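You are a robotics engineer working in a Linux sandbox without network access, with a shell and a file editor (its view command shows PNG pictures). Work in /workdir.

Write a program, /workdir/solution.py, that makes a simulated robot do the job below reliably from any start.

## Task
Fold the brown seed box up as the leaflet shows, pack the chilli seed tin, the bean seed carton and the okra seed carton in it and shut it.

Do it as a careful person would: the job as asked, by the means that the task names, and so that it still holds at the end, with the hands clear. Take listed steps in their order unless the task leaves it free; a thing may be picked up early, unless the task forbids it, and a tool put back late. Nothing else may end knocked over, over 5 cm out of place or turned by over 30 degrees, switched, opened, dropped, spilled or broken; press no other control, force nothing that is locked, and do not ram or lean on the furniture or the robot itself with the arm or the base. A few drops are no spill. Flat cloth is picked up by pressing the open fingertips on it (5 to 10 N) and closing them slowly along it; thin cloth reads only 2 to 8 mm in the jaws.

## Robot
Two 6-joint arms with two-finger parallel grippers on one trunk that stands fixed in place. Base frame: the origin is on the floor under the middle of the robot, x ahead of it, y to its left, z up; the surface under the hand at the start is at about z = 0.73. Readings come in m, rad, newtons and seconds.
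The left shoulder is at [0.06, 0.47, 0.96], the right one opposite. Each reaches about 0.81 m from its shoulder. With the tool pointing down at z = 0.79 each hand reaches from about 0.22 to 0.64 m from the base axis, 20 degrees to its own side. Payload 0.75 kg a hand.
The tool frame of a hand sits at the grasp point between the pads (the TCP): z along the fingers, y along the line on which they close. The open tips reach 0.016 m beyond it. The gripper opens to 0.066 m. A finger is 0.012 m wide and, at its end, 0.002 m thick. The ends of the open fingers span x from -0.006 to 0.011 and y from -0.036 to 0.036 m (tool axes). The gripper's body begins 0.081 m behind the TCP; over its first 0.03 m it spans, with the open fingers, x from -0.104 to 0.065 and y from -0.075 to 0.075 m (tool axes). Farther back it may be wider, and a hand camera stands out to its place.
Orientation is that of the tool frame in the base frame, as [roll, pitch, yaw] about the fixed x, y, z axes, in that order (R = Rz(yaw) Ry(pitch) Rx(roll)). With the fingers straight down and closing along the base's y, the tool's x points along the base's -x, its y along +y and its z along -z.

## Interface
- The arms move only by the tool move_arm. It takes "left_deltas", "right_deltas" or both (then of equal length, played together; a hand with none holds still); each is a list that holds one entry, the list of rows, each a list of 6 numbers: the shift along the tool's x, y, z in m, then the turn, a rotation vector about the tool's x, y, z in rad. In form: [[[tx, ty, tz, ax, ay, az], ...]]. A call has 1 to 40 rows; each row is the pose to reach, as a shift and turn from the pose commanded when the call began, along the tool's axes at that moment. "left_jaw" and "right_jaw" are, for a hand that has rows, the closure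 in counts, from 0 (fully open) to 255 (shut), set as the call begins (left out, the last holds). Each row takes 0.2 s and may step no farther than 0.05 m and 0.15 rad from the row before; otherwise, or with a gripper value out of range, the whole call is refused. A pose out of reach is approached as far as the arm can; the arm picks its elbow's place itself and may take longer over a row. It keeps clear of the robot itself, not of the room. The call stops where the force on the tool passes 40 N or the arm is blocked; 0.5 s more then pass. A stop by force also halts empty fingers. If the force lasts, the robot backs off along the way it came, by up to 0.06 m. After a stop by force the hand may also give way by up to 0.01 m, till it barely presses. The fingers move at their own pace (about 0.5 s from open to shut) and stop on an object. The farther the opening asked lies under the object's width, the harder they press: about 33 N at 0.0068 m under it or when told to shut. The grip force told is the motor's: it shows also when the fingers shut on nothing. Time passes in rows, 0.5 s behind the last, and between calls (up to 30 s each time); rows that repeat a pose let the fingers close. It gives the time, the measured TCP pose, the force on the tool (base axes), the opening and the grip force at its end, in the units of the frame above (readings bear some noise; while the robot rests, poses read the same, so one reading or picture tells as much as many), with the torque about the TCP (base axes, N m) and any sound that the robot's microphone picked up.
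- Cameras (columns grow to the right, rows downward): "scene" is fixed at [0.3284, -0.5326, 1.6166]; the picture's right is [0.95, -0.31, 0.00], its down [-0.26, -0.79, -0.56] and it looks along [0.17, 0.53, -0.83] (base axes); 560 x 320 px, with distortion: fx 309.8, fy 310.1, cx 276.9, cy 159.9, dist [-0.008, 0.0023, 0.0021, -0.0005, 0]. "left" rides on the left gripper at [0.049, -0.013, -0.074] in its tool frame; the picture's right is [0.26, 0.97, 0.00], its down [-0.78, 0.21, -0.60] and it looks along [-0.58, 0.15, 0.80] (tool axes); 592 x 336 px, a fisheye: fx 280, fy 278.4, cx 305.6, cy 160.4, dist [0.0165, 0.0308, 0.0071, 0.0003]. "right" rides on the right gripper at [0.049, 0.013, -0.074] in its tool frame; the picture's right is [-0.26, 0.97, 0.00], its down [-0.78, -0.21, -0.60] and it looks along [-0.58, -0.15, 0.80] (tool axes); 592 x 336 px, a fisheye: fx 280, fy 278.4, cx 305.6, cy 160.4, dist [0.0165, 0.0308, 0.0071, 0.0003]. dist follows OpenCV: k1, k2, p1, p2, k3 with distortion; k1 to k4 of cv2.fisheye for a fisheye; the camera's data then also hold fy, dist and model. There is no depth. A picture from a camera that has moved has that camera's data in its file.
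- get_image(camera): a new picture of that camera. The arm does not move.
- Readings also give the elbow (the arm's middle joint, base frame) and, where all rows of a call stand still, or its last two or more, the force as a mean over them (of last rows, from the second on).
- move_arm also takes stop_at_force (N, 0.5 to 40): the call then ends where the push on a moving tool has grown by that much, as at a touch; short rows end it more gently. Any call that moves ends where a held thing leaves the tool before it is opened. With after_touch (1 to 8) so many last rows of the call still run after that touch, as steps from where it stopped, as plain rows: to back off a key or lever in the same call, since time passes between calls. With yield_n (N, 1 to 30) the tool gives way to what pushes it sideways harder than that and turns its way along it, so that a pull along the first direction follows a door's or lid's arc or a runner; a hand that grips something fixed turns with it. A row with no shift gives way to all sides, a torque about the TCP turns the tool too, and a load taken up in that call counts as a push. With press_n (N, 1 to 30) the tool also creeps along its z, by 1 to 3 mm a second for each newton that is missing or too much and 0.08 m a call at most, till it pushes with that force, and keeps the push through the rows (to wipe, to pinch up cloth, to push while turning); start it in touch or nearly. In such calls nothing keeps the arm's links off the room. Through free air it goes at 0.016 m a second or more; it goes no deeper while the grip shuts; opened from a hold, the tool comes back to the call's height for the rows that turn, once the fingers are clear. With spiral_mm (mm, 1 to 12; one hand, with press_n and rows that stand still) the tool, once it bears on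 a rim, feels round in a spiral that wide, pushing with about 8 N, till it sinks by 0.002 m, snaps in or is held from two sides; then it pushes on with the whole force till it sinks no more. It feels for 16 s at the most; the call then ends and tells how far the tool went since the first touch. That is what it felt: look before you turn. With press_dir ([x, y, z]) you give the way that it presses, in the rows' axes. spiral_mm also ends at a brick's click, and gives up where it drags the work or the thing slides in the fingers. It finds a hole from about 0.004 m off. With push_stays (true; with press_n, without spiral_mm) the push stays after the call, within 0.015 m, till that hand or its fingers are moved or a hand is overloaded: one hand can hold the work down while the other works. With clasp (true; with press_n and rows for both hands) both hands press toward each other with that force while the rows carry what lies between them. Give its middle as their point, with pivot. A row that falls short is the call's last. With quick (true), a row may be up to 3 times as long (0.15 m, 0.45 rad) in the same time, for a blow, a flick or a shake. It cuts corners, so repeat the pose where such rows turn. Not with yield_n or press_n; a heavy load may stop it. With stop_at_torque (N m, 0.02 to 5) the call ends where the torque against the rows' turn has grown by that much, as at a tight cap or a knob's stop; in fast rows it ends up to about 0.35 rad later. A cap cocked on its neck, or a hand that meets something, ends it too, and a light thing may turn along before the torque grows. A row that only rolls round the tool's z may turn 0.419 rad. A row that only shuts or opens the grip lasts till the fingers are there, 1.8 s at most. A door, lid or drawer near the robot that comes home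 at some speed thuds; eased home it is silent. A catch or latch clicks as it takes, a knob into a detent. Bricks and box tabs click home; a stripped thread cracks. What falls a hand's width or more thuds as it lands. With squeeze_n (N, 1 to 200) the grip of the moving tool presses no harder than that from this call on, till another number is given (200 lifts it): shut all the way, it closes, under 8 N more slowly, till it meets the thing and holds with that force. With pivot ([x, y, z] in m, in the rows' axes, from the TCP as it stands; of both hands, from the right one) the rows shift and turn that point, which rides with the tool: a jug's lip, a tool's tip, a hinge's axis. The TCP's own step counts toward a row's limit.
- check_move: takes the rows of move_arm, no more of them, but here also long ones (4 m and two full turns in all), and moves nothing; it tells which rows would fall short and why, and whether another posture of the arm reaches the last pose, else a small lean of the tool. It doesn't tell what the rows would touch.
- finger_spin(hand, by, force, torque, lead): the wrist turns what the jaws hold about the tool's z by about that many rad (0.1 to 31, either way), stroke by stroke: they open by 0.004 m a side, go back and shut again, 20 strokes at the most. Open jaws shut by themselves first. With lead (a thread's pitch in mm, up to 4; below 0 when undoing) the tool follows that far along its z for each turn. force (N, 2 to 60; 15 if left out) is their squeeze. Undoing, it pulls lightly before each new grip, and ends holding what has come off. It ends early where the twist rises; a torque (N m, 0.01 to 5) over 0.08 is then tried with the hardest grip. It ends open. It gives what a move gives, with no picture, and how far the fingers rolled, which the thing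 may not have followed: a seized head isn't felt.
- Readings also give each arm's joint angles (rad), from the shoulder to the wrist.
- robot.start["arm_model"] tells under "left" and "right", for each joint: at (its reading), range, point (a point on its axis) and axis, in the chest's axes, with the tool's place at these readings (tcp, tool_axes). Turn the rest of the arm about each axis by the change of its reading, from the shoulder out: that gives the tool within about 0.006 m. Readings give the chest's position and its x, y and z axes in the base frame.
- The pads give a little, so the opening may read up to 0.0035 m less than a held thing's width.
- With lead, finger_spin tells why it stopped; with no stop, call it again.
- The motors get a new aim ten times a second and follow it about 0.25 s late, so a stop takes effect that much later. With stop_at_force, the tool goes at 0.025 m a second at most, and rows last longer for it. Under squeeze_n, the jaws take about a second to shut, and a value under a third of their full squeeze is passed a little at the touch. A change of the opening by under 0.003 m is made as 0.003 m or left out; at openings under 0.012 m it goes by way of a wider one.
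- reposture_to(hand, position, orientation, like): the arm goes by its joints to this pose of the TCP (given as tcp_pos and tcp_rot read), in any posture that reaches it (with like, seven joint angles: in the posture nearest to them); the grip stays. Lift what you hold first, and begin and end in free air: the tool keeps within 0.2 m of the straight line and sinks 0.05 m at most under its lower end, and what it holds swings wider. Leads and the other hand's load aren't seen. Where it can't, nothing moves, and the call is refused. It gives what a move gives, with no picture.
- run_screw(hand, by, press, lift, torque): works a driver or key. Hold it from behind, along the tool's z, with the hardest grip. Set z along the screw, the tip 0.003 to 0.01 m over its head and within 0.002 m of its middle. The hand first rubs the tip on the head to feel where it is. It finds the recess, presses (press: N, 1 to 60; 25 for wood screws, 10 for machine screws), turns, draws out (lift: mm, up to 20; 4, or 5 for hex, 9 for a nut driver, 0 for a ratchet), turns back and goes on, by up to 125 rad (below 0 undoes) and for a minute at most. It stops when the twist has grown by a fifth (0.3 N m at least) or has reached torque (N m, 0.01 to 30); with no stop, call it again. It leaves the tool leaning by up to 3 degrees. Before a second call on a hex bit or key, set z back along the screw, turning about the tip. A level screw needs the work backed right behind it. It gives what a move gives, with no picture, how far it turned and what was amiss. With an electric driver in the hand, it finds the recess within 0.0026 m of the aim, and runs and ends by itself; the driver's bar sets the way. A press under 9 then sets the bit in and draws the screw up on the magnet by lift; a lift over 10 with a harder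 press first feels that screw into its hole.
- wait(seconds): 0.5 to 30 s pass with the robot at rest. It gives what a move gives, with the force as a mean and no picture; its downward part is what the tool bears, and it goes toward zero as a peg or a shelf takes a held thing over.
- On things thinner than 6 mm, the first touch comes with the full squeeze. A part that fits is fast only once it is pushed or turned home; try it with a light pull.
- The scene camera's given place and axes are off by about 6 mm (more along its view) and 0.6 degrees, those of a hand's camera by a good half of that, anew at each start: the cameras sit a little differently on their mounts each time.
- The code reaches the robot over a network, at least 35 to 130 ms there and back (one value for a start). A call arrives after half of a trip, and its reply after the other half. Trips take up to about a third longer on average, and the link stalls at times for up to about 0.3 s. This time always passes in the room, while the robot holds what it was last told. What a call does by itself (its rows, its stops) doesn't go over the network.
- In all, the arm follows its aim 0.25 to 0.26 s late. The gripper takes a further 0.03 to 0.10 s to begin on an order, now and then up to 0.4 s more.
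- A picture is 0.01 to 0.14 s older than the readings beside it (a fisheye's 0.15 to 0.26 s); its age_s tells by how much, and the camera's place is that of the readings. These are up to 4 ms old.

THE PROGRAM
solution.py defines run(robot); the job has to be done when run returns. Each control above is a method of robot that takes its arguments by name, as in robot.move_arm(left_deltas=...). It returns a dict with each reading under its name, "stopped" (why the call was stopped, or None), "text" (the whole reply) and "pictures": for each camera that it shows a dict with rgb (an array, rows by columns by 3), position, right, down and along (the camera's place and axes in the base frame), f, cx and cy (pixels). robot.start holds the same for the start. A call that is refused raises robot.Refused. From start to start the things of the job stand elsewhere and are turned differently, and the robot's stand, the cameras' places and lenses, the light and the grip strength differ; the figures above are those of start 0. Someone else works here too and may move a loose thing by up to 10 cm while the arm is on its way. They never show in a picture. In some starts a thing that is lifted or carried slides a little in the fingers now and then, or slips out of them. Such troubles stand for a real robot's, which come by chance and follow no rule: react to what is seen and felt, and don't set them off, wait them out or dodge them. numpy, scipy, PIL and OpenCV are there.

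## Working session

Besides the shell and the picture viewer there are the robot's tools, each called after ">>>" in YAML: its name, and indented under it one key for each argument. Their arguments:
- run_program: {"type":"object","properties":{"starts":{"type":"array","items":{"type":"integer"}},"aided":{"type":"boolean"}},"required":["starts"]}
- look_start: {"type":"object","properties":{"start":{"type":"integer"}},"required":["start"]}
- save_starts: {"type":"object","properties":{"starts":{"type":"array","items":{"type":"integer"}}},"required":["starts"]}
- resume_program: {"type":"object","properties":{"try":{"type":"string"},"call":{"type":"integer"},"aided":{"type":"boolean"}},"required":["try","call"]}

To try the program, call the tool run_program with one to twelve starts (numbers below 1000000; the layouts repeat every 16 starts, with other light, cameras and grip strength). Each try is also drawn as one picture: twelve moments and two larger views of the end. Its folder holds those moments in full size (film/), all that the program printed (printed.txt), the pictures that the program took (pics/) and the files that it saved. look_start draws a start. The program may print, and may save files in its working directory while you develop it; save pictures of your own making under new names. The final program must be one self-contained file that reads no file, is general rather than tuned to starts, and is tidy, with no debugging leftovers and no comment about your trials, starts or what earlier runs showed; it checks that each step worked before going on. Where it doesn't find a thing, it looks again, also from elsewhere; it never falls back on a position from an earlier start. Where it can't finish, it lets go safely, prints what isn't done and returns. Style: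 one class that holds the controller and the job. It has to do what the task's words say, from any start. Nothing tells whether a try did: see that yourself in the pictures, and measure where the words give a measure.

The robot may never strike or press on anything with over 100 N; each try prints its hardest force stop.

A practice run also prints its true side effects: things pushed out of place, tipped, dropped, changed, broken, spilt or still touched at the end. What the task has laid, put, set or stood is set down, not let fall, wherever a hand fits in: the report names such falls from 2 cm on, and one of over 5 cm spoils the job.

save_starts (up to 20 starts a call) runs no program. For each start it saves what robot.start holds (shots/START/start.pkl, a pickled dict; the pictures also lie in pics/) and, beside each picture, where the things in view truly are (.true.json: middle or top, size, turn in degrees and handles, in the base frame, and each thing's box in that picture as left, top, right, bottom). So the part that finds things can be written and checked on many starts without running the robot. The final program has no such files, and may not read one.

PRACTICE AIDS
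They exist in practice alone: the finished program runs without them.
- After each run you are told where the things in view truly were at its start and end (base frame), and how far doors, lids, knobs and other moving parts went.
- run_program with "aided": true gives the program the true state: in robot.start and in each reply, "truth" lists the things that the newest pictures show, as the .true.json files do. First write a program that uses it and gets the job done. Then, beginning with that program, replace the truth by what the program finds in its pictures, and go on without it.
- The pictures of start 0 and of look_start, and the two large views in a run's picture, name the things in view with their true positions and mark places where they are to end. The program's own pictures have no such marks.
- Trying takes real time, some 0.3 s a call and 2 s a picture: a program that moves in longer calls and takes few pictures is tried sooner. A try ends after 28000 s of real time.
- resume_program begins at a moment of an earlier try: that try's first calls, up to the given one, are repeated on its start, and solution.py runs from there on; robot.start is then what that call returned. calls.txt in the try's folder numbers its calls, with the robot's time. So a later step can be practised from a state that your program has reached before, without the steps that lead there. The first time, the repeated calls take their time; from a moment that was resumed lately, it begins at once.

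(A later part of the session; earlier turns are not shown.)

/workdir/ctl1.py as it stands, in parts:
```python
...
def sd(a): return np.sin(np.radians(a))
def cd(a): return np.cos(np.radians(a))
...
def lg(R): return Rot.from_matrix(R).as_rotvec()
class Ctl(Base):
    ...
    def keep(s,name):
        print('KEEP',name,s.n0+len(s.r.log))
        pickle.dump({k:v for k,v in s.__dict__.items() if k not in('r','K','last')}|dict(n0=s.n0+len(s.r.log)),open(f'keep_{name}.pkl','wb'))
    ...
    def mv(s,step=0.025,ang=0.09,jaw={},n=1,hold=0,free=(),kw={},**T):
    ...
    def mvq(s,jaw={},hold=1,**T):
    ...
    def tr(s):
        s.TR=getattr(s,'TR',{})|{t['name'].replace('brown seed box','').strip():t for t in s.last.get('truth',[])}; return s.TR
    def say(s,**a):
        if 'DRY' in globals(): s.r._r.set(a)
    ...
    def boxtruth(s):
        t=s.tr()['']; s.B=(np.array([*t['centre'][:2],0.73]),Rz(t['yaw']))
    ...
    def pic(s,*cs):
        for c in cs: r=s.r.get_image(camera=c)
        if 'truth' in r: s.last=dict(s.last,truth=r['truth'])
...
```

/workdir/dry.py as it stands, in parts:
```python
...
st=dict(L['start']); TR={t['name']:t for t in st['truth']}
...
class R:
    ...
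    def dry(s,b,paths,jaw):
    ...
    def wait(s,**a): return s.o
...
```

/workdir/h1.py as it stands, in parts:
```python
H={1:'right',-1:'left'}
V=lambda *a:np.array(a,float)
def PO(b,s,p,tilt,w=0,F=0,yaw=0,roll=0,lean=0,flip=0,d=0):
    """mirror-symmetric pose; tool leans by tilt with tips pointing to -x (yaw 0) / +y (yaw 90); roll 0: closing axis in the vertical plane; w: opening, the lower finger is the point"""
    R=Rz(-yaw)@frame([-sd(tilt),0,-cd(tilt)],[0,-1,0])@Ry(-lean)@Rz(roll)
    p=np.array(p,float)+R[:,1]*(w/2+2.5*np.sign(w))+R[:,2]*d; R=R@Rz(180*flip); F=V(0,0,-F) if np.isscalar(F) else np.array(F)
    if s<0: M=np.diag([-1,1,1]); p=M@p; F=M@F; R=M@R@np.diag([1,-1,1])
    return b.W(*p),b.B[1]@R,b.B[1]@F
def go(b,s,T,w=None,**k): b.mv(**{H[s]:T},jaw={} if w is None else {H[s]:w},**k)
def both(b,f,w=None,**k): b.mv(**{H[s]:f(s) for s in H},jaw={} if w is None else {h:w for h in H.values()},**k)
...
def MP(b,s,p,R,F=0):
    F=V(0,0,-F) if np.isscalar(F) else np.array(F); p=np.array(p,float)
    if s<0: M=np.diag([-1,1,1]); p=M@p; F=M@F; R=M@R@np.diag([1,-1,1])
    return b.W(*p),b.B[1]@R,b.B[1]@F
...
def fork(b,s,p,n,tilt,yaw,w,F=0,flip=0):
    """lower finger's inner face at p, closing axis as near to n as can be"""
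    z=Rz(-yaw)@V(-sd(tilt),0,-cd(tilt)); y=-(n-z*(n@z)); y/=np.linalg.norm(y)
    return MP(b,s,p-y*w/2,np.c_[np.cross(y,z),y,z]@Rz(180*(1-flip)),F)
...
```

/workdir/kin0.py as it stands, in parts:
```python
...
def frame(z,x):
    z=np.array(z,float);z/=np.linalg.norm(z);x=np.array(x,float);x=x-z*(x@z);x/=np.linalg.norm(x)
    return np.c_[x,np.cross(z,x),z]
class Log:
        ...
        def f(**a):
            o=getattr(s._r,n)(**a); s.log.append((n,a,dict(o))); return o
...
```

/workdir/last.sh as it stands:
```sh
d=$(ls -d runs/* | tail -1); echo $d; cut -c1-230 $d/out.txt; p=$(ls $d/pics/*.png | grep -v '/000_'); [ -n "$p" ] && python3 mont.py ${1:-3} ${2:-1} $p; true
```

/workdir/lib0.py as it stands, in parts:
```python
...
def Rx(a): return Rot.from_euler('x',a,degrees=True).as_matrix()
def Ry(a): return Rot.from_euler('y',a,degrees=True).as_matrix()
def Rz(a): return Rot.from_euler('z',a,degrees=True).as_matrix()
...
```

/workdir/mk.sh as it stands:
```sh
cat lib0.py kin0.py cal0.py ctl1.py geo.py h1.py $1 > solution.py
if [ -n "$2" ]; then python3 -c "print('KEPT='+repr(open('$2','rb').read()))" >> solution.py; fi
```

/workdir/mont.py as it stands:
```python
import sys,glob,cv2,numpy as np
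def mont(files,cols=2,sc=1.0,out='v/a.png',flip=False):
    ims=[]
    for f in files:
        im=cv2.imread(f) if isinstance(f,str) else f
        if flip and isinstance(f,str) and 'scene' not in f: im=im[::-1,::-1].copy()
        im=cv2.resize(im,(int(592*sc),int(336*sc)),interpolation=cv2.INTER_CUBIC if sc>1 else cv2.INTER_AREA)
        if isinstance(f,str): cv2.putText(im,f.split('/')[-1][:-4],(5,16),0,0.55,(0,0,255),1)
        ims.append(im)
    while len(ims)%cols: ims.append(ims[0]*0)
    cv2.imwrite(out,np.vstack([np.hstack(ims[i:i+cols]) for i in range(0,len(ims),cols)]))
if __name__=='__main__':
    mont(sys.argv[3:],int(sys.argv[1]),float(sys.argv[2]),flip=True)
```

```bash
cd /workdir && cat >> h1.py <<'E'
def park(b,w=0): b.mvq(**{H[k]:PO(b,k,(190,60,110),25)[:2] for k in H},jaw={h:w for h in H.values()})
def settruth(b):
    if 'DRY' in globals(): b.tr()[''].update(centre=b.B[0],yaw=np.degrees(lg(b.B[1])[2]))
    b.boxtruth()
def float_lid(b,goal,A=32,s=-1):
    h=H[s];o=H[-s]; O=frame([-sd(14),0,-cd(14)],[-1,0,0]); C=V(0,119.5,1.5)
    G=lambda z,up=0,a=0:MP(b,s,C+Rx(-a)@(V(5,-68,z+up)-C),Rx(-a)@O)
    Q=lambda z,F=0:PO(b,-s,(40,150,z),25,0,F)
    b.mvq(**{h:G(90)[:2],o:Q(110)[:2]},jaw={h:30,o:0}); go(b,s,G(22),free=True,hold=1); go(b,s,G(22),0,n=4); go(b,s,G(22,5),n=2)
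    b.B=(V(*goal[:2],.73),Rz(goal[2])); go(b,s,[G(22,5),G(22)],step=.01); b.st('drag',h); settruth(b)
    go(b,-s,[Q(80),Q(15)],free=(o,),hold=1); go(b,-s,[Q(3),Q(3,12)],n=2)
    go(b,s,[G(22,0,a) for a in np.linspace(0,A,8)],hold=1); b.st('tilt',h); wait(b,3); b.st('w')
    go(b,s,[G(22,0,a) for a in np.linspace(A,12,4)]); go(b,-s,[Q(3),Q(8),Q(80)],n=2)
    go(b,s,[G(22,0,6),G(22)]); go(b,s,[G(22),G(45),G(90)],30,n=3); b.say(l=12); b.st('float'); b.boxtruth()
def flap(b,s=1,A=178):
    h=H[s];o=H[-s]; u=lambda a:V(0,cd(a),sd(a)); n=lambda a:V(0,-sd(a),cd(a))
    K=lambda a,x,dz=0,F=0,r=30:fork(b,s,V(x,252.5,1.5)+r*u(a)+n(a)*dz,n(min(a,85)),40,0,30,n(a)*F)
    Q=lambda z,F=0:PO(b,-s,(15,195,z),36,0,F,25)
    b.mvq(**{h:K(0,125,90)[:2],o:Q(90)[:2]},jaw={h:30,o:0})
    b.mv(**{h:[K(0,125,10),K(0,100,3)],o:Q(45)},free=True,hold=1); go(b,s,K(0,68,0),n=3); b.st('under',h); b.say(l=0)
    go(b,-s,[Q(3),Q(3,22)],n=4); b.st('held',h,o)
    N=lambda a:np.interp(a,[0,15,40,175],[0,5,4,14])
    for a0,a1 in ((10,40),(40,70),(70,100),(100,130),(130,160),(160,A)):
        go(b,s,[K(a,np.interp(a,[30,90],[66,58]),np.interp(a,[40,90,150],[-5,-2,-5]),N(a)) for a in np.linspace(a0,a1,6)]); b.say(lf=a1); b.st(f'a{a1}',h)
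    wait(b,5); b.st('w',h)
    go(b,s,[K(a,58,-4) for a in range(A-10,79,-10)]+[K(80,70,-4,r=90)]); b.say(lf=100)
    go(b,-s,[Q(3),Q(8),Q(90)],n=2); b.say(l=12); b.st('rest'); b.boxtruth()
def wing(b,s,A=95):
    h=H[s];o=H[-s]; Q=lambda z,F=0:PO(b,-s,(15,185,z),36 if s>0 else 25,0,F,25 if s>0 else 0); yw=0 if s>0 else 15
    P=lambda x,z,F=0:PO(b,s,(x,205,z),40,30,F,yw)
    b.mvq(**{h:P(165,90)[:2],o:Q(100)[:2]},jaw={h:30,o:0})
    b.mv(**{h:[P(165,10),P(150,5)],o:Q(45)},free=True,hold=1); go(b,s,P(121,2),n=3); b.st('under',h); b.say(l=0)
    go(b,-s,[Q(3),Q(3,18)],n=4); b.st('held',h,o)
    K=lambda a,r=30,k=1:P(87+r*cd(a)+4*sd(a),r*sd(a),Ry(-a)@V(0,0,k*5*(a/90)**.7))
    go(b,s,[K(10,34),K(20,34),K(35,33),K(50,32)]+[K(a) for a in np.linspace(65,A,3)],n=2); b.st('top',h,o); wait(b,2)
    b.mv(**{h:[K(70,k=0),P(115,35),P(130,85)],o:[Q(3,18),Q(3),Q(8),Q(100)]},n=2); b.say(**{h[0]+'lw':55,'l':12}); b.st('rest'); b.boxtruth()
E
cat > e18.py <<'E'
def exp(b):
    b.strict=1; b.pic('scene'); b.boxtruth()
    float_lid(b,(.35,.05,-108)); b.pic('right'); b.keep('float')
    flap(b); b.pic('right'); b.keep('flap')
    wing(b,1); wing(b,-1); park(b,60); b.pic('scene','left'); b.keep('wings')
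E
sh mk.sh e18.py runs/042_start14/keep_a.pkl; cat > d.sh <<'E'
python3 dry.py $@ | sed 's/f[+-]:[a-z]* *//g; s/[lr]\[\]//g' | tr -s ' \n' ' '
E
sh d.sh runs/042_start14; tail -1 runs/042_start14/calls.txt
```

```text
 GAP 21 -- drag -- tilt -- w -- float KEEP float 34 -- under -- held -- a40 -- a70 -- a100 -- a130 -- a160 -- a178 -- w -- rest KEEP flap 48 -- under -- held -- top -- rest -- under -- held -- top -- rest KEEP wings 65 194 581.4 s get_image
```

>>> resume_program:
  try: "runs/042_start14"
  call: 194
  aided: true

```text
start 14: the program ran to its end; ended at 661 s after 39 calls; force stops 0; side effects: seed box left dust is still touched; picture: runs/043_start14/film.png
truly, at the start (base frame, m): brown seed box middle [0.358, -0.017, 0.731], turned -88.0 degrees; chilli seed tin middle [0.395, 0.308, 0.74], turned -80.0 degrees; brown seed box inside top [0.359, -0.017, 0.733], turned -88.0 degrees; bean seed carton middle [0.352, -0.334, 0.74], turned -68.0 degrees; okra seed carton middle [0.45, -0.311, 0.74], turned -93.0 degrees; brown seed box left front ear middle [0.257, 0.096, 0.731], turned to -0.0 degrees (shut 90.0, open 0.0); brown seed box front wall middle [0.262, -0.02, 0.731], turned to -0.0 degrees (shut 90.0, open 0.0); brown seed box left side middle [0.354, 0.099, 0.731], turned to 0.0 degrees (shut 90.0, open 0.0); brown seed box wall top middle [0.234, -0.021, 0.731], turned to -0.0 degrees (shut 90.0, open 0.0); brown seed box inner wall middle [0.208, -0.021, 0.731], turned to -0.0 degrees (shut 90.0, open 0.0); brown seed box left back ear middle [0.449, 0.101, 0.731], turned to 0.0 degrees (shut 90.0, open 0.0); brown seed box right side middle [0.361, -0.133, 0.731], turned to 0.0 degrees (shut 90.0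, open 0.0); brown seed box back wall middle [0.453, -0.014, 0.731], turned to -0.0 degrees (shut 90.0, open 0.0); brown seed box right front ear middle [0.264, -0.135, 0.731], turned to -0.0 degrees (shut 90.0, open 0.0); brown seed box right back ear middle [0.456, -0.13, 0.731], turned to 0.0 degrees (shut 90.0, open 0.0); brown seed box left lid wing middle [0.544, 0.093, 0.731], turned to 0.0 degrees (shut 90.0, open 0.0)
truly, at the end (base frame, m): brown seed box middle [0.343, 0.057, 0.732], turned -102.0 degrees; chilli seed tin middle [0.395, 0.308, 0.74], turned -80.0 degrees; brown seed box inside top [0.345, 0.057, 0.734], turned -102.0 degrees; bean seed carton middle [0.352, -0.334, 0.74], turned -68.0 degrees; okra seed carton middle [0.45, -0.311, 0.74], turned -93.0 degrees; brown seed box left lid wing middle [0.55, 0.12, 0.739], turned to 1.1 degrees (shut 90.0, open 0.0); brown seed box lid middle [0.525, 0.018, 0.738], turned to 6.8 degrees (shut 90.0, open 0.0); brown seed box right lid wing middle [0.506, -0.079, 0.752], turned to 47.3 degrees (shut 90.0, open 0.0); brown seed box lid flap middle [0.608, 0.0, 0.747], turned to 1.1 degrees (shut 90.0, open 0.0); brown seed box back wall middle [0.437, 0.037, 0.732], turned to -1.6 degrees (shut 90.0, open 0.0); brown seed box right back ear middle [0.398, -0.021, 0.757], turned to 86.0 degrees (shut 90.0, open 0.0); brown seed box left back ear middle [0.425, 0.106, 0.757], turned to 85.9 degrees (shut 90.0, open 0.0); brown seed box right side middle [0.324, -0.033, 0.756], turned to 88.8 degrees (shut 90.0, open 0.0); brown seed box left side middle [0.362, 0.147, 0.756], turned to 88.8 degrees (shut 90.0, open 0.0); brown seed box inner wall middle [0.28, 0.07, 0.757], turned to 98.3 degrees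 (shut 90.0, open 0.0); brown seed box wall top middle [0.276, 0.071, 0.78], turned to 80.7 degrees (shut 90.0, open 0.0)
truly, parts that move: brown seed box left front ear turns from 90 (shut) to 0 (open) degrees: -0 at the start, -0 to -0 on the way, -0 at the end; brown seed box front wall turns from 90 (shut) to 0 (open) degrees: -0 at the start, -0 to 90.6 on the way, 89.5 at the end; brown seed box left side turns from 90 (shut) to 0 (open) degrees: 0 at the start, 0 to 88.8 on the way, 88.8 at the end; brown seed box wall top turns from 90 (shut) to 0 (open) degrees: -0 at the start, -0 to 81.9 on the way, 80.7 at the end; brown seed box inner wall turns from 90 (shut) to 0 (open) degrees: -0 at the start, -0 to 108.3 on the way, 98.3 at the end; brown seed box left back ear turns from 90 (shut) to 0 (open) degrees: 0 at the start, 0 to 86.1 on the way, 85.9 at the end; brown seed box right side turns from 90 (shut) to 0 (open) degrees: 0 at the start, 0 to 88.8 on the way, 88.8 at the end; brown seed box back wall turns from 90 (shut) to 0 (open) degrees: -0 at the start, -2.7 to 6.9 on the way, -1.6 at the end
```

```bash
cd /workdir && sh last.sh 2 1
```

```text
runs/043_start14
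drag #25 | l -5.7,-68.0,22.0 e -1,0,0 F 3,5,11 w8.4 | box -1,-0,2 y-108 t0 
tilt #28 | l -5.9,-29.2,115.7 e -1,-1,-3 F -7,-17,-2 w8.4 | box -1,16,61 y-108 t33 bw=7 iw=99 l=26 wt=114
w #29 | box -1,16,61 y-108 t33 wt=115
float #33 | box -1,-0,1 y-108 t0 bw=-0 l=10 wt=80
KEEP float 34
under #37 | r 57.7,283.4,11.2 e 1,1,0 F 15,-15,5 w30.0 | box -4,-3,1 y-103 t0 
held #38 | r 57.3,283.7,10.1 e 1,1,-1 F 11,-12,5 w30.0 | l -16.1,195.0,2.0 e -1,0,-1 F 8,26,17 w0.0 | box -4,-5,8 y-102 t2 bw=-3 l=5 wt=82
a40 #39 | r 53.2,261.2,25.3 e -4,-6,3 F -17,17,-8 w30.0 | box -4,-5,8 y-102 t2 wt=84
a70 #40 | r 51.3,234.2,29.8 e -7,-17,-1 F -16,13,-8 w30.0 | box -4,-5,8 y-102 t2 
a100 #41 | r 52.4,207.1,22.1 e -5,-28,-10 F -15,13,-8 w30.0 | box -4,-5,8 y-102 t2 
a130 #42 | r 57.0,189.0,9.4 e -0,-32,-18 F -14,10,-7 w30.0 | box -4,-5,8 y-102 t2 
a160 #43 | r 57.6,188.6,7.1 e 0,-22,-10 F 0,0,14 w29.4 | box -4,-5,8 y-102 t2 
a178 #44 | r 55.8,196.3,6.4 e -2,-11,-2 F -3,1,17 w29.6 | box -3,-6,8 y-102 t2 wt=82
w #45 | r 55.8,196.5,6.4 e -2,-11,-2 F -2,-0,18 w29.6 | box -3,-6,8 y-102 t2 
rest #47 | box -3,-5,2 y-102 t0 l=6
KEEP flap 48
under #51 | r 106.9,204.4,14.7 e -1,-1,1 F 10,-11,5 w30.0 | box -2,-1,2 y-101 t0 wt=81
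held #52 | r 106.8,204.6,13.0 e -1,-0,-0 F 10,-8,6 w30.2 | l -14.9,185.6,2.1 e 0,1,-1 F 4,8,16 w0.0 | box -2,-1,11 y-101 t4 rlw=10 wt=84
top #53 | r 72.5,205.9,43.7 e -2,1,3 F 17,-12,6 w30.4 | l -15.1,185.4,2.1 e -0,0,-1 F 3,7,16 w0.0 | box -2,-1,11 y-101 t4 rlw=87
rest #55 | box -3,-3,2 y-101 t0 rlw=47
under #58 | l -108.3,209.7,14.3 e -0,1,1 F -4,-16,5 w30.0 | box 2,-1,2 y-102 t0 wt=81
Traceback (most recent call last):
  File "solution.py", line 193, in run
    try: exp(b)
         ~~~^^^
  File "solution.py", line 417, in exp
    wing(b,1); wing(b,-1); park(b,60); b.pic('scene','left'); b.keep('wings')
               ~~~~^^^^^^
  File "solution.py", line 409, in wing
    go(b,-s,[Q(3),Q(3,18)],n=4); b.st('held',h,o)
    ~~^^^^^^^^^^^^^^^^^^^^^^^^^
  File "solution.py", line 245, in go
    def go(b,s,T,w=None,**k): b.mv(**{H[s]:T},jaw={} if w is None else {H[s]:w},**k)
                              ~~~~^^^^^^^^^^^^^^^^^^^^^^^^^^^^^^^^^^^^^^^^^^^^^^^^^^
RuntimeError: reach right [0.5227 0.009  0.7435] [0.7464 1.2242 0.5701 0.2179 1.0212 0.7642]
```

```bash
cd /workdir && python3 - <<'E'
s=open('h1.py').read()
i=s.index('def flap('); a,t=s[:i],s[i:]
t=t.replace('40,0,30,n(a)*F','40,0,60,n(a)*F').replace('jaw={h:30,o:0}','jaw={h:60,o:0}').replace('(x,205,z),40,30,F,yw','(x,200,z),40,60,F,yw')
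t=t.replace('(15,195,z),36,0,F,25','(15,170,z),36,0,F,0').replace('(15,185,z),36 if s>0 else 25,0,F,25 if s>0 else 0','(20,160,z),34 if s>0 else 28,0,F,10 if s>0 else 40')
open('h1.py','w').write(a+t)
E
cat > e18.py <<'E'
def exp(b):
    b.strict=1; b.boxtruth()
    flap(b); b.pic('right'); b.keep('flap')
    wing(b,1); wing(b,-1); park(b,60); b.pic('scene','left'); b.keep('wings')
E
sh mk.sh e18.py runs/043_start14/keep_float.pkl; sh d.sh runs/043_start14 15; sed -n 207,211p runs/043_start14/calls.txt
```

```text
-- under Traceback (most recent call last): File "<string>", line 193, in run File "<string>", line 415, in exp File "<string>", line 397, in flap File "<string>", line 245, in go RuntimeError: reach left [0.5163 0.0137 0.754 ] [0.5785 1.2233 0.5725 0.7075 1.1852 0.0909] 207 603.4 s move_arm
208 606.0 s move_arm
209 606.0 s get_image
210 609.6 s move_arm
211 611.6 s move_arm
```

```bash
cd /workdir && sed -i 's/(15,170,z),36,0,F,0/(15,170,z),32,0,F,45/; s/34 if s>0 else 28,0,F,10 if s>0 else 40/30,0,F,45 if s>0 else 15/' h1.py; sh mk.sh e18.py runs/043_start14/keep_float.pkl; sh d.sh runs/043_start14 15
```

```text
-- under -- held -- a40 -- a70 -- a100 -- a130 -- a160 -- a178 -- w -- rest KEEP flap 48 -- under -- held -- top -- rest -- under -- held -- top -- rest KEEP wings 65 
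```

>>> resume_program:
  try: "runs/043_start14"
  call: 209
  aided: true

```text
start 14: the program ran to its end; ended at 675 s after 31 calls; force stops 0; side effects: none; picture: runs/044_start14/film.png
truly, at the start (base frame, m): brown seed box middle [0.358, -0.017, 0.731], turned -88.0 degrees; chilli seed tin middle [0.395, 0.308, 0.74], turned -80.0 degrees; brown seed box inside top [0.359, -0.017, 0.733], turned -88.0 degrees; bean seed carton middle [0.352, -0.334, 0.74], turned -68.0 degrees; okra seed carton middle [0.45, -0.311, 0.74], turned -93.0 degrees; brown seed box left front ear middle [0.257, 0.096, 0.731], turned to -0.0 degrees (shut 90.0, open 0.0); brown seed box front wall middle [0.262, -0.02, 0.731], turned to -0.0 degrees (shut 90.0, open 0.0); brown seed box left side middle [0.354, 0.099, 0.731], turned to 0.0 degrees (shut 90.0, open 0.0); brown seed box wall top middle [0.234, -0.021, 0.731], turned to -0.0 degrees (shut 90.0, open 0.0); brown seed box inner wall middle [0.208, -0.021, 0.731], turned to -0.0 degrees (shut 90.0, open 0.0); brown seed box left back ear middle [0.449, 0.101, 0.731], turned to 0.0 degrees (shut 90.0, open 0.0); brown seed box right side middle [0.361, -0.133, 0.731], turned to 0.0 degrees (shut 90.0, open 0.0); brown seed box back wall middle [0.453, -0.014, 0.731], turned to -0.0 degrees (shut 90.0, open 0.0); brown seed box right front ear middle [0.264, -0.135, 0.731], turned to -0.0 degrees (shut 90.0, open 0.0); brown seed box right back ear middle [0.456, -0.13, 0.731], turned to 0.0 degrees (shut 90.0, open 0.0); brown seed box left lid wing middle [0.544, 0.093, 0.731], turned to 0.0 degrees (shut 90.0, open 0.0)
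truly, at the end (base frame, m): brown seed box middle [0.346, 0.052, 0.732], turned -108.0 degrees; chilli seed tin middle [0.395, 0.308, 0.74], turned -80.0 degrees; brown seed box inside top [0.347, 0.051, 0.734], turned -108.0 degrees; bean seed carton middle [0.352, -0.334, 0.74], turned -68.0 degrees; okra seed carton middle [0.45, -0.311, 0.74], turned -93.0 degrees; brown seed box left side middle [0.373, 0.14, 0.756], turned to 88.8 degrees (shut 90.0, open 0.0); brown seed box right side middle [0.318, -0.036, 0.756], turned to 88.8 degrees (shut 90.0, open 0.0); brown seed box left back ear middle [0.432, 0.093, 0.757], turned to 86.0 degrees (shut 90.0, open 0.0); brown seed box right back ear middle [0.393, -0.031, 0.757], turned to 86.0 degrees (shut 90.0, open 0.0); brown seed box right lid wing middle [0.495, -0.1, 0.751], turned to 47.0 degrees (shut 90.0, open 0.0); brown seed box left lid wing middle [0.558, 0.095, 0.738], turned to 0.6 degrees (shut 90.0, open 0.0); brown seed box right front ear middle [0.261, 0.013, 0.756], turned to 89.6 degrees (shut 90.0, open 0.0); brown seed box left front ear middle [0.299, 0.133, 0.756], turned to 89.6 degrees (shut 90.0, open 0.0); brown seed box back wall middle [0.437, 0.023, 0.732], turned to -1.7 degrees (shut 90.0, open 0.0); brown seed box wall top middle [0.28, 0.073, 0.78], turned to 80.7 degrees (shut 90.0, open 0.0); brown seed box inner wall middle [0.284, 0.072, 0.757], turned to 98.3 degrees (shut 90.0, open 0.0)
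truly, parts that move: brown seed box left front ear turns from 90 (shut) to 0 (open) degrees: -0 at the start, -0 to 89.6 on the way, 89.6 at the end; brown seed box front wall turns from 90 (shut) to 0 (open) degrees: -0 at the start, -0 to 89.8 on the way, 89.5 at the end; brown seed box left side turns from 90 (shut) to 0 (open) degrees: 0 at the start, 0 to 88.8 on the way, 88.8 at the end; brown seed box wall top turns from 90 (shut) to 0 (open) degrees: -0 at the start, -0 to 81.9 on the way, 80.7 at the end; brown seed box inner wall turns from 90 (shut) to 0 (open) degrees: -0 at the start, -0 to 98.9 on the way, 98.3 at the end; brown seed box left back ear turns from 90 (shut) to 0 (open) degrees: 0 at the start, 0 to 86.1 on the way, 86 at the end; brown seed box right side turns from 90 (shut) to 0 (open) degrees: 0 at the start, 0 to 88.8 on the way, 88.8 at the end; brown seed box back wall turns from 90 (shut) to 0 (open) degrees: -0 at the start, -1.9 to 6.9 on the way, -1.7 at the end
```

```bash
cd /workdir && sh last.sh 2 1
```

```text
runs/044_start14
under #37 | r 45.5,282.4,20.3 e 0,-0,-0 F 17,-16,4 w60.1 | box 0,0,1 y-108 t0 
held #38 | r 45.2,282.7,19.9 e 0,0,-1 F 15,-12,5 w60.1 | l -17.9,168.8,1.7 e -3,-1,-1 F 9,24,18 w0.0 | box 1,-2,10 y-107 t3 bw=-2 l=5 lf=10 wt=84
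a40 #39 | r 45.4,248.9,31.1 e -5,-6,2 F -17,16,-7 w60.1 | box 1,-3,10 y-107 t3 lf=0
a70 #40 | r 48.4,219.5,31.6 e -7,-17,-1 F -16,14,-7 w60.1 | box 1,-3,10 y-107 t3 
a100 #41 | r 51.9,191.7,21.7 e -5,-28,-11 F -16,12,-8 w60.1 | box 1,-3,10 y-107 t3 wt=85
a130 #42 | r 56.1,174.7,10.6 e -1,-32,-18 F -12,10,-7 w60.1 | box 1,-3,10 y-107 t3 
a160 #43 | r 57.0,174.3,7.9 e 0,-22,-10 F 2,-0,15 w59.0 | box 1,-3,10 y-107 t3 
a178 #44 | r 55.3,176.1,7.5 e -1,-17,-1 F 9,-9,23 w58.2 | box 1,-3,10 y-107 t3 
w #45 | r 55.1,176.2,7.4 e -2,-17,-1 F 10,-10,26 w58.2 | box 1,-3,10 y-107 t3 
rest #47 | box -0,-2,2 y-108 t0 l=6 wt=80
KEEP flap 48
under #51 | r 95.8,200.1,23.2 e -0,0,0 F 10,-8,6 w60.1 | box -1,-0,2 y-107 t0 
held #52 | r 95.7,200.1,21.8 e -0,0,-1 F 9,-6,4 w60.1 | l -18.5,159.1,2.0 e 1,-1,-1 F 6,14,15 w0.0 | box -2,-2,8 y-107 t2 l=4 rlw=9 wt=82
top #53 | r 60.7,200.8,54.0 e -3,1,3 F 17,-10,5 w60.3 | l -19.6,158.8,2.0 e 0,-1,-1 F 5,12,16 w0.0 | box -2,-2,8 y-107 t2 rlw=87
rest #55 | box -2,-1,2 y-107 t0 l=6 rlw=47 wt=81
under #58 | l -98.5,208.0,23.9 e -2,2,1 F -3,-21,4 w59.8 | box 2,-1,2 y-108 t0 
held #59 | l -98.7,207.5,21.6 e -2,1,-1 F -2,-17,4 w59.8 | r 20.9,160.3,2.6 e 1,0,-0 F -15,9,15 w0.0 | box 3,-1,11 y-108 t4 llw=6 wt=85
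top #60 | l -51.5,201.1,53.1 e 13,-5,2 F -5,-21,5 w59.8 | r 21.2,160.2,2.5 e 1,0,-0 F -15,8,15 w0.0 | box 3,-1,11 y-108 t4 llw=1
rest #62 | box 3,-1,2 y-108 t0 wt=80
KEEP wings 65
```

```bash
cd /workdir && python3 - <<'E'
s=open('h1.py').read()
s=s[:s.index('def flap(')]+'''def flap(b,s=1,A=178):
    h=H[s];o=H[-s]; u=lambda a:V(0,cd(a),sd(a)); n=lambda a:V(0,-sd(a),cd(a))
    K=lambda a,x,dz=0,F=0,r=28:fork(b,s,V(x,252.5,1.5)+r*u(a)+n(a)*dz,n(min(a,85)),np.interp(a,[60,130],[48,36]),0,64,n(a)*F)
    Q=lambda z,F=0:PO(b,-s,(15,170,z),32,0,F,45)
    b.mvq(**{h:K(0,125,90)[:2],o:Q(90)[:2]},jaw={h:64,o:0})
    b.mv(**{h:K(0,130,8),o:Q(35)},free=True,hold=1); go(b,-s,Q(12),n=2); b.say(l=10); go(b,s,[K(0,90,2),K(0,59,1)],n=3); b.st('under',h); b.say(l=0)
    go(b,-s,[Q(3),Q(3,22)],n=4); b.st('held',h,o)
    N=lambda a:np.interp(a,[0,15,40,175],[0,5,4,14])
    for a0,a1 in ((20,40),(40,70),(70,100),(100,130),(130,160),(160,A)):
        go(b,s,[K(a,np.interp(a,[30,90],[57,54]),np.interp(a,[20,50,90,150],[-9,-7,-2,-5]),N(a)) for a in np.linspace(a0,a1,6)]); b.say(lf=a1); b.st(f'a{a1}',h)
    wait(b,5); b.st('w',h)
    go(b,s,[K(a,54,-4) for a in range(A-10,79,-10)]+[K(80,70,-4,r=90)]); b.say(lf=100)
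    go(b,-s,[Q(3),Q(18),Q(90)],n=2); b.say(l=14); b.st('rest'); b.boxtruth()
def wing(b,s,A=100):
    h=H[s];o=H[-s]; Q=lambda z,F=0:PO(b,-s,(20,160,z),30,0,F,45 if s>0 else 15)
    P=lambda x,z,F=0:PO(b,s,(x,200,z),48,60,F)
    b.mvq(**{h:P(165,90)[:2],o:Q(100)[:2]},jaw={h:60,o:0})
    b.mv(**{h:[P(165,10),P(150,5)],o:Q(45)},free=True,hold=1); go(b,s,[P(135,2),P(113,2)],n=3); b.st('under',h); b.say(l=0)
    go(b,-s,[Q(3),Q(3,18)],n=4); b.st('held',h,o)
    K=lambda a,r=28,k=1:P(87+r*cd(a)+2*sd(a),r*sd(a),Ry(-a)@V(0,0,k*5*(a/90)**.7))
    go(b,s,[K(20),K(35),K(50)]+[K(a) for a in np.linspace(65,A,3)],n=2); b.st('top',h,o); wait(b,2)
    b.mv(**{h:[K(70,k=0),P(115,35),P(130,85)],o:[Q(3,18),Q(3),Q(18),Q(100)]},n=2); b.say(**{h[0]+'lw':55,'l':14}); b.st('rest'); b.boxtruth()
'''
open('h1.py','w').write(s)
E
sed -i 's/    flap(b)/    float_lid(b,(.345,.05,-108),42); b.keep("float"); flap(b)/' e18.py
sh mk.sh e18.py runs/043_start14/keep_float.pkl; sh d.sh runs/043_start14 15
```

```text
 -- drag -- tilt -- w -- float KEEP float 47 -- under -- held -- a40 -- a70 -- a100 -- a130 -- a160 -- a178 -- w -- rest KEEP flap 62 -- under -- held -- top -- rest Traceback (most recent call last): File "<string>", line 193, in run File "<string>", line 416, in exp File "<string>", line 408, in wing File "<string>", line 151, in mv RuntimeError: reach left [0.5795 0.1244 0.7842] [ 0.3081 1.2233 0.5376 0.9118 1.3879 -0.153 ] 
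```

```bash
cd /workdir && sed -i 's/(x,200,z),48,60,F)/(x,200,z),48,60,F,0 if s>0 else 15)/' h1.py
sh mk.sh e18.py runs/043_start14/keep_float.pkl; sh d.sh runs/043_start14 15
```

```text
 -- drag -- tilt -- w -- float KEEP float 47 -- under -- held -- a40 -- a70 -- a100 -- a130 -- a160 -- a178 -- w -- rest KEEP flap 62 -- under -- held -- top -- rest -- under -- held -- top -- rest KEEP wings 79 
```

>>> resume_program:
  try: "runs/043_start14"
  call: 209
  aided: true

```text
start 14: the program ran to its end; ended at 702 s after 45 calls; force stops 0; side effects: none; picture: runs/045_start14/film.png
truly, at the start (base frame, m): brown seed box middle [0.358, -0.017, 0.731], turned -88.0 degrees; chilli seed tin middle [0.395, 0.308, 0.74], turned -80.0 degrees; brown seed box inside top [0.359, -0.017, 0.733], turned -88.0 degrees; bean seed carton middle [0.352, -0.334, 0.74], turned -68.0 degrees; okra seed carton middle [0.45, -0.311, 0.74], turned -93.0 degrees; brown seed box left front ear middle [0.257, 0.096, 0.731], turned to -0.0 degrees (shut 90.0, open 0.0); brown seed box front wall middle [0.262, -0.02, 0.731], turned to -0.0 degrees (shut 90.0, open 0.0); brown seed box left side middle [0.354, 0.099, 0.731], turned to 0.0 degrees (shut 90.0, open 0.0); brown seed box wall top middle [0.234, -0.021, 0.731], turned to -0.0 degrees (shut 90.0, open 0.0); brown seed box inner wall middle [0.208, -0.021, 0.731], turned to -0.0 degrees (shut 90.0, open 0.0); brown seed box left back ear middle [0.449, 0.101, 0.731], turned to 0.0 degrees (shut 90.0, open 0.0); brown seed box right side middle [0.361, -0.133, 0.731], turned to 0.0 degrees (shut 90.0, open 0.0); brown seed box back wall middle [0.453, -0.014, 0.731], turned to -0.0 degrees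 (shut 90.0, open 0.0); brown seed box right front ear middle [0.264, -0.135, 0.731], turned to -0.0 degrees (shut 90.0, open 0.0); brown seed box right back ear middle [0.456, -0.13, 0.731], turned to 0.0 degrees (shut 90.0, open 0.0); brown seed box left lid wing middle [0.544, 0.093, 0.731], turned to 0.0 degrees (shut 90.0, open 0.0)
truly, at the end (base frame, m): brown seed box middle [0.332, 0.047, 0.732], turned -108.0 degrees; chilli seed tin middle [0.395, 0.308, 0.74], turned -80.0 degrees; brown seed box inside top [0.333, 0.047, 0.734], turned -108.0 degrees; bean seed carton middle [0.352, -0.334, 0.74], turned -68.0 degrees; okra seed carton middle [0.45, -0.311, 0.74], turned -93.0 degrees; brown seed box left side middle [0.36, 0.135, 0.756], turned to 88.8 degrees (shut 90.0, open 0.0); brown seed box right side middle [0.303, -0.04, 0.756], turned to 88.8 degrees (shut 90.0, open 0.0); brown seed box left back ear middle [0.419, 0.087, 0.757], turned to 86.0 degrees (shut 90.0, open 0.0); brown seed box right back ear middle [0.378, -0.036, 0.757], turned to 85.8 degrees (shut 90.0, open 0.0); brown seed box right lid wing middle [0.478, -0.104, 0.756], turned to 49.9 degrees (shut 90.0, open 0.0); brown seed box left lid wing middle [0.54, 0.085, 0.754], turned to 42.8 degrees (shut 90.0, open 0.0); brown seed box left front ear middle [0.286, 0.128, 0.756], turned to 89.6 degrees (shut 90.0, open 0.0); brown seed box right front ear middle [0.247, 0.009, 0.756], turned to 89.6 degrees (shut 90.0, open 0.0); brown seed box back wall middle [0.423, 0.017, 0.732], turned to -1.6 degrees (shut 90.0, open 0.0); brown seed box wall top middle [0.266, 0.069, 0.78], turned to 80.5 degrees (shut 90.0, open 0.0); brown seed box inner wall middle [0.27, 0.067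, 0.757], turned to 98.6 degrees (shut 90.0, open 0.0)
truly, parts that move: brown seed box left front ear turns from 90 (shut) to 0 (open) degrees: -0 at the start, -0 to 89.6 on the way, 89.6 at the end; brown seed box front wall turns from 90 (shut) to 0 (open) degrees: -0 at the start, -0 to 89.8 on the way, 89.5 at the end; brown seed box left side turns from 90 (shut) to 0 (open) degrees: 0 at the start, 0 to 88.8 on the way, 88.8 at the end; brown seed box wall top turns from 90 (shut) to 0 (open) degrees: -0 at the start, -0 to 81.5 on the way, 80.5 at the end; brown seed box inner wall turns from 90 (shut) to 0 (open) degrees: -0 at the start, -0 to 99.4 on the way, 98.6 at the end; brown seed box left back ear turns from 90 (shut) to 0 (open) degrees: 0 at the start, 0 to 86 on the way, 86 at the end; brown seed box right side turns from 90 (shut) to 0 (open) degrees: 0 at the start, 0 to 88.8 on the way, 88.8 at the end; brown seed box back wall turns from 90 (shut) to 0 (open) degrees: -0 at the start, -2.6 to 6.5 on the way, -1.6 at the end
```

```bash
cd /workdir && sh last.sh 2 1
```

```text
runs/045_start14
drag #39 | l -4.5,-68.9,21.4 e 0,-1,-1 F -3,-3,5 w8.4 | box 2,-2,2 y-108 t0 
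tilt #42 | l -6.7,-6.5,139.8 e -2,-0,-2 F -11,-26,-1 w8.4 | box 0,28,79 y-107 t43 bw=6 l=37 wt=125
w #43 | box 0,28,79 y-107 t43 
float #47 | box 2,1,2 y-107 t0 bw=-0 l=13 wt=81
KEEP float 47
under #51 | r 36.7,279.9,28.6 e -1,-1,2 F 15,-15,6 w63.8 | box 0,0,2 y-107 t0 
held #52 | r 37.6,280.1,24.5 e -0,-0,-2 F 6,-2,4 w64.3 | l -16.7,169.3,4.3 e -2,-1,1 F 7,17,21 w0.0 | box -2,-4,13 y-107 t5 l=9 lf=17 wt=85
a40 #53 | r 42.5,253.2,23.4 e 0,-2,-6 F -14,19,-14 w64.5 | box -2,-5,18 y-107 t7 bw=-2 lf=33 wt=88
a70 #54 | r 49.0,229.1,28.7 e -0,-6,-3 F -11,16,-11 w64.5 | box -2,-5,18 y-107 t7 lf=71
a100 #55 | r 53.3,206.4,24.6 e 1,-12,-6 F -0,7,-8 w64.9 | box -2,-5,18 y-107 t7 lf=124
a130 #56 | r 51.7,182.1,20.3 e -1,-24,-6 F 8,-4,1 w64.0 | box -2,-5,18 y-107 t7 lf=161
a160 #57 | r 53.1,178.1,12.8 e 0,-18,-4 F 4,-1,19 w63.0 | box -2,-5,18 y-107 t7 lf=172
a178 #58 | r 51.1,180.9,11.8 e -2,-12,3 F 6,-4,24 w62.6 | box -2,-5,18 y-107 t7 
w #59 | r 51.0,180.9,11.7 e -2,-12,3 F 6,-5,26 w62.6 | box -2,-5,18 y-107 t7 
rest #61 | box -2,-5,2 y-107 t0 l=11 lf=103 wt=81
KEEP flap 62
under #65 | r 90.8,199.3,26.8 e -0,-1,1 F 10,-8,6 w59.8 | box -1,-0,2 y-107 t0 
held #66 | r 90.4,198.3,23.5 e -1,-2,-3 F 7,-4,3 w60.3 | l -19.7,157.1,1.9 e 0,-3,-1 F -0,-1,17 w0.0 | box -3,-4,9 y-107 t3 l=5 rlw=15 wt=83
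top #67 | r 61.6,198.8,50.0 e -1,-1,-2 F 16,-8,5 w60.5 | l -20.7,156.8,1.8 e -1,-3,-1 F 0,1,18 w0.0 | box -3,-4,9 y-106 t3 rlw=91 wt=82
rest #69 | box -4,-2,2 y-107 t0 l=10 rlw=50 wt=81
under #72 | l -91.8,206.8,28.5 e 0,1,2 F -2,-19,6 w60.1 | box 5,-4,2 y-109 t0 
held #73 | l -92.4,206.0,24.8 e -0,0,-1 F -3,-14,4 w60.3 | r 20.6,158.3,2.7 e 1,-2,-0 F 1,-1,16 w0.0 | box 8,-4,17 y-108 t7 llw=10 l=9 wt=88
top #74 | l -62.8,203.0,51.3 e 0,-3,-0 F -10,-17,5 w60.5 | r 21.1,158.1,2.6 e 1,-2,-0 F -4,2,17 w0.0 | box 8,-4,17 y-108 t7 llw=78
rest #76 | box 8,-4,2 y-108 t0 llw=43 l=10 wt=79
KEEP wings 79
```

```bash
cd /workdir && cat >> h1.py <<'E'
def wings_over(b,A=150,N=11):
    P=lambda s,a,N,r=28:PO(b,s,(87+r*cd(a)+4*sd(a),190,1.5+r*sd(a)-2.5*cd(a)+np.interp(a,[70,110],[10,0])),32,0,Ry(-a)@V(0,0,N),0 if s>0 else 20)
    b.mvq(**{H[s]:P(s,45,0,100)[:2] for s in H},jaw={h:0 for h in H.values()})
    both(b,lambda s:P(s,15,0,55),free=True,hold=1)
    both(b,lambda s:[P(s,a,np.interp(a,[45,90,130,A],[0,4,6,N])) for a in range(45,A+1,5)],hold=1); b.st('in','left','right'); wait(b,5); b.say(llw=88,rlw=88)
    both(b,lambda s:[P(s,a,0) for a in range(A-10,59,-10)]+[P(s,55,0,100)],hold=1); b.st('rest'); b.boxtruth()
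def lidpt(bw,l,u,d=0):
    e=lambda a:V(0,cd(a),sd(a)); return V(0,71.5,1.5)+48*e(bw)+u*e(bw+l)+d*e(bw+l+90)
def back_up(b,s=1,A=100):
    h=H[s];o=H[-s]; n=lambda a:V(0,-sd(a),cd(a))
    K=lambda bw,l,x,d,F=0,u=95:fork(b,s,V(x,0,0)+lidpt(bw,l,u,d),n(min(bw+l,85)),np.interp(bw,[40,90],[48,36]),0,60,n(bw+l)*F)
    Q=lambda z,F=0:PO(b,-s,(40,-15,z),20,0,F,30,roll=-60)
    b.mvq(**{h:K(0,0,150,90)[:2],o:Q(90)[:2]},jaw={h:60,o:0})
    b.mv(**{h:K(0,0,150,8),o:Q(15)},free=True,hold=1); go(b,-s,[Q(3),Q(3,20)],n=2)
    go(b,s,[K(0,0,110,1),K(0,0,75,1)],n=3); b.st('under',h)
    for a0,a1 in ((0,25),(25,50),(50,75),(75,A)):
        go(b,s,[K(a,15,np.interp(a,[10,70],[74,68]),np.interp(a,[10,70],[-9,-2]),2) for a in np.linspace(a0,a1,6)]); b.say(bw=a1); b.st(f'a{a1}',h)
    wait(b,4); b.st('w',h)
    return K,Q
E
cat > e19.py <<'E'
def exp(b):
    b.strict=1; b.boxtruth(); s=1;h='right'
    wings_over(b); b.keep('over'); K,Q=back_up(b,A=92); b.keep('up')
    go(b,s,[K(92,l,68,-2,2) for l in (20,25,30)]); b.st('l30',h); b.say(l=30)
    go(b,-s,[Q(3),Q(8),Q(60),PO(b,-s,(130,-70,90),20,0,0,30,roll=-60)],n=2); b.st('off',h); b.boxtruth()
    for l in (40,50,60,70,80,90):
        go(b,s,K(92,l,68,-2,2),n=4); b.st(f'l{l}',h); b.say(l=l)
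    for F in (6,12): go(b,s,K(90,90,68,-2,F),n=4); b.st(f'F{F}',h)
    b.pic('left'); b.keep('shut')
    go(b,s,[K(90,90,68,-2),K(90,90,68,-30),K(90,90,68,-100)],n=4); b.pic('left','scene'); b.st('end')
E
sh mk.sh e19.py runs/045_start14/keep_wings.pkl; sh d.sh runs/045_start14; tail -1 runs/045_start14/calls.txt
```

```text
 -- in -- rest KEEP over 84 -- under -- a25 -- a50 -- a75 -- a92 -- w KEEP up 93 -- l30 l[dummy:l dummy:lf dummy:llw mount:l mount:lf mount:llw rail:l rail:lf rail:llw wrist:l wrist:lf wrist:llw] -- off -- l40 -- l50 -- l60 -- l70 sing 0.12 -- l80 sing 0.08 -- l90 sing 0.08 -- F6 sing 0.09 -- F12 KEEP shut 104 sing 0.09 -- end 254 701.5 s get_image
```

```bash
cd /workdir && sed -i 's/np.interp(bw,\[40,90\],\[48,36\])/np.interp(bw+l,[50,105,150],[48,36,20])/; s/(40,-15,z),20,0,F,30,roll=-60/(45,-28,z),24,0,F,50,roll=-70/' h1.py
python3 - <<'E'
s=open('e19.py').read()
s=s.replace("for l in (20,25,30)]); b.st('l30',h); b.say(l=30)","for l in (18,22)]); b.st('l22',h); b.say(l=22)").replace("Q(60),PO(b,-s,(130,-70,90),20,0,0,30,roll=-60)","PO(b,-s,(65,-50,56),30,0,0,50,roll=-70),PO(b,-s,(150,-70,90),20,0,0,50,roll=-70)").replace("(40,50,60","(30,40,50,60")
open('e19.py','w').write(s)
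E
sh mk.sh e19.py runs/045_start14/keep_wings.pkl; sh d.sh runs/045_start14
```

```text
 -- in -- rest KEEP over 84 sing 0.14 sing 0.11 -- under -- a25 -- a50 -- a75 -- a92 -- w KEEP up 93 -- l22 l[dummy:l dummy:lf dummy:llw ] sing 0.04 -- off -- l30 -- l40 -- l50 -- l60 -- l70 -- l80 -- l90 -- F6 -- F12 KEEP shut 105 -- end 
```

```bash
cd /workdir && sed -i 's/(45,-28,z),24,0,F,50,roll=-70/(30,-32,z),18,0,F,20,roll=90/' h1.py
sed -i 's/PO(b,-s,(65,-50,56),30,0,0,50,roll=-70),PO(b,-s,(150,-70,90),20,0,0,50,roll=-70)/PO(b,-s,(50,-58,54),18,0,0,30,roll=90),PO(b,-s,(170,-70,70),10,0,0,0,roll=90)/; s/for l in (18,22)/for l in (15,16)/; s/l=22/l=14/' e19.py
sh mk.sh e19.py runs/045_start14/keep_wings.pkl; sh d.sh runs/045_start14
```

```text
 -- in -- rest KEEP over 84 -- under -- a25 -- a50 -- a75 -- a92 -- w KEEP up 93 -- l22 l[rail:llw] -- off -- l30 -- l40 -- l50 -- l60 -- l70 -- l80 -- l90 -- F6 -- F12 KEEP shut 105 -- end 
```

>>> resume_program:
  try: "runs/045_start14"
  call: 254
  aided: true

```text
start 14: the program ran to its end; ended at 752 s after 22 calls; force stops 0; side effects: seed box front is still touched; seed box lid is still touched; picture: runs/046_start14/film.png
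truly, at the start (base frame, m): brown seed box middle [0.358, -0.017, 0.731], turned -88.0 degrees; chilli seed tin middle [0.395, 0.308, 0.74], turned -80.0 degrees; brown seed box inside top [0.359, -0.017, 0.733], turned -88.0 degrees; bean seed carton middle [0.352, -0.334, 0.74], turned -68.0 degrees; okra seed carton middle [0.45, -0.311, 0.74], turned -93.0 degrees; brown seed box left front ear middle [0.257, 0.096, 0.731], turned to -0.0 degrees (shut 90.0, open 0.0); brown seed box front wall middle [0.262, -0.02, 0.731], turned to -0.0 degrees (shut 90.0, open 0.0); brown seed box left side middle [0.354, 0.099, 0.731], turned to 0.0 degrees (shut 90.0, open 0.0); brown seed box wall top middle [0.234, -0.021, 0.731], turned to -0.0 degrees (shut 90.0, open 0.0); brown seed box inner wall middle [0.208, -0.021, 0.731], turned to -0.0 degrees (shut 90.0, open 0.0); brown seed box left back ear middle [0.449, 0.101, 0.731], turned to 0.0 degrees (shut 90.0, open 0.0); brown seed box right side middle [0.361, -0.133, 0.731], turned to 0.0 degrees (shut 90.0, open 0.0); brown seed box back wall middle [0.453, -0.014, 0.731], turned to -0.0 degrees (shut 90.0, open 0.0); brown seed box right front ear middle [0.264, -0.135, 0.731], turned to -0.0 degrees (shut 90.0, open 0.0); brown seed box right back ear middle [0.456, -0.13, 0.731], turned to 0.0 degrees (shut 90.0, open 0.0); brown seed box left lid wing middle [0.544, 0.093, 0.731], turned to 0.0 degrees (shut 90.0, open 0.0)
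truly, at the end (base frame, m): brown seed box middle [0.28, 0.044, 0.735], turned -114.0 degrees; bean seed carton middle [0.352, -0.334, 0.74], turned -68.0 degrees; okra seed carton middle [0.45, -0.311, 0.74], turned -93.0 degrees; brown seed box right lid wing middle [0.248, -0.044, 0.821], turned to 74.5 degrees (shut 90.0, open 0.0); brown seed box lid flap middle [0.245, 0.056, 0.863], turned to 102.5 degrees (shut 90.0, open 0.0); brown seed box left lid wing middle [0.327, 0.129, 0.827], turned to 51.0 degrees (shut 90.0, open 0.0); brown seed box lid middle [0.298, 0.034, 0.833], turned to 42.1 degrees (shut 90.0, open 0.0); brown seed box left side middle [0.316, 0.128, 0.761], turned to 88.8 degrees (shut 90.0, open 0.0); brown seed box right side middle [0.241, -0.04, 0.758], turned to 88.5 degrees (shut 90.0, open 0.0); brown seed box left front ear middle [0.242, 0.129, 0.758], turned to 90.6 degrees (shut 90.0, open 0.0); brown seed box right front ear middle [0.191, 0.014, 0.756], turned to 90.8 degrees (shut 90.0, open 0.0); brown seed box wall top middle [0.216, 0.071, 0.781], turned to 80.5 degrees (shut 90.0, open 0.0); brown seed box inner wall middle [0.22, 0.07, 0.758], turned to 98.6 degrees (shut 90.0, open 0.0); brown seed box right back ear middle [0.313, -0.043, 0.762], turned to 93.7 degrees (shut 90.0, open 0.0); brown seed box front wall middle [0.213, 0.073, 0.756], turned to 90.5 degrees (shut 90.0, open 0.0); brown seed box left back ear middle [0.366, 0.077, 0.764], turned to 93.6 degrees (shut 90.0, open 0.0)
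truly, parts that move: brown seed box left front ear turns from 90 (shut) to 0 (open) degrees: -0 at the start, -0 to 90.6 on the way, 90.6 at the end; brown seed box front wall turns from 90 (shut) to 0 (open) degrees: -0 at the start, -0 to 90.5 on the way, 90.5 at the end; brown seed box left side turns from 90 (shut) to 0 (open) degrees: 0 at the start, 0 to 88.8 on the way, 88.8 at the end; brown seed box wall top turns from 90 (shut) to 0 (open) degrees: -0 at the start, -0 to 81.5 on the way, 80.5 at the end; brown seed box inner wall turns from 90 (shut) to 0 (open) degrees: -0 at the start, -0 to 99.4 on the way, 98.6 at the end; brown seed box left back ear turns from 90 (shut) to 0 (open) degrees: 0 at the start, 0 to 93.6 on the way, 93.6 at the end; brown seed box right side turns from 90 (shut) to 0 (open) degrees: 0 at the start, 0 to 88.8 on the way, 88.5 at the end; brown seed box back wall turns from 90 (shut) to 0 (open) degrees: -0 at the start, -2.6 to 90.7 on the way, 90.7 at the end
```

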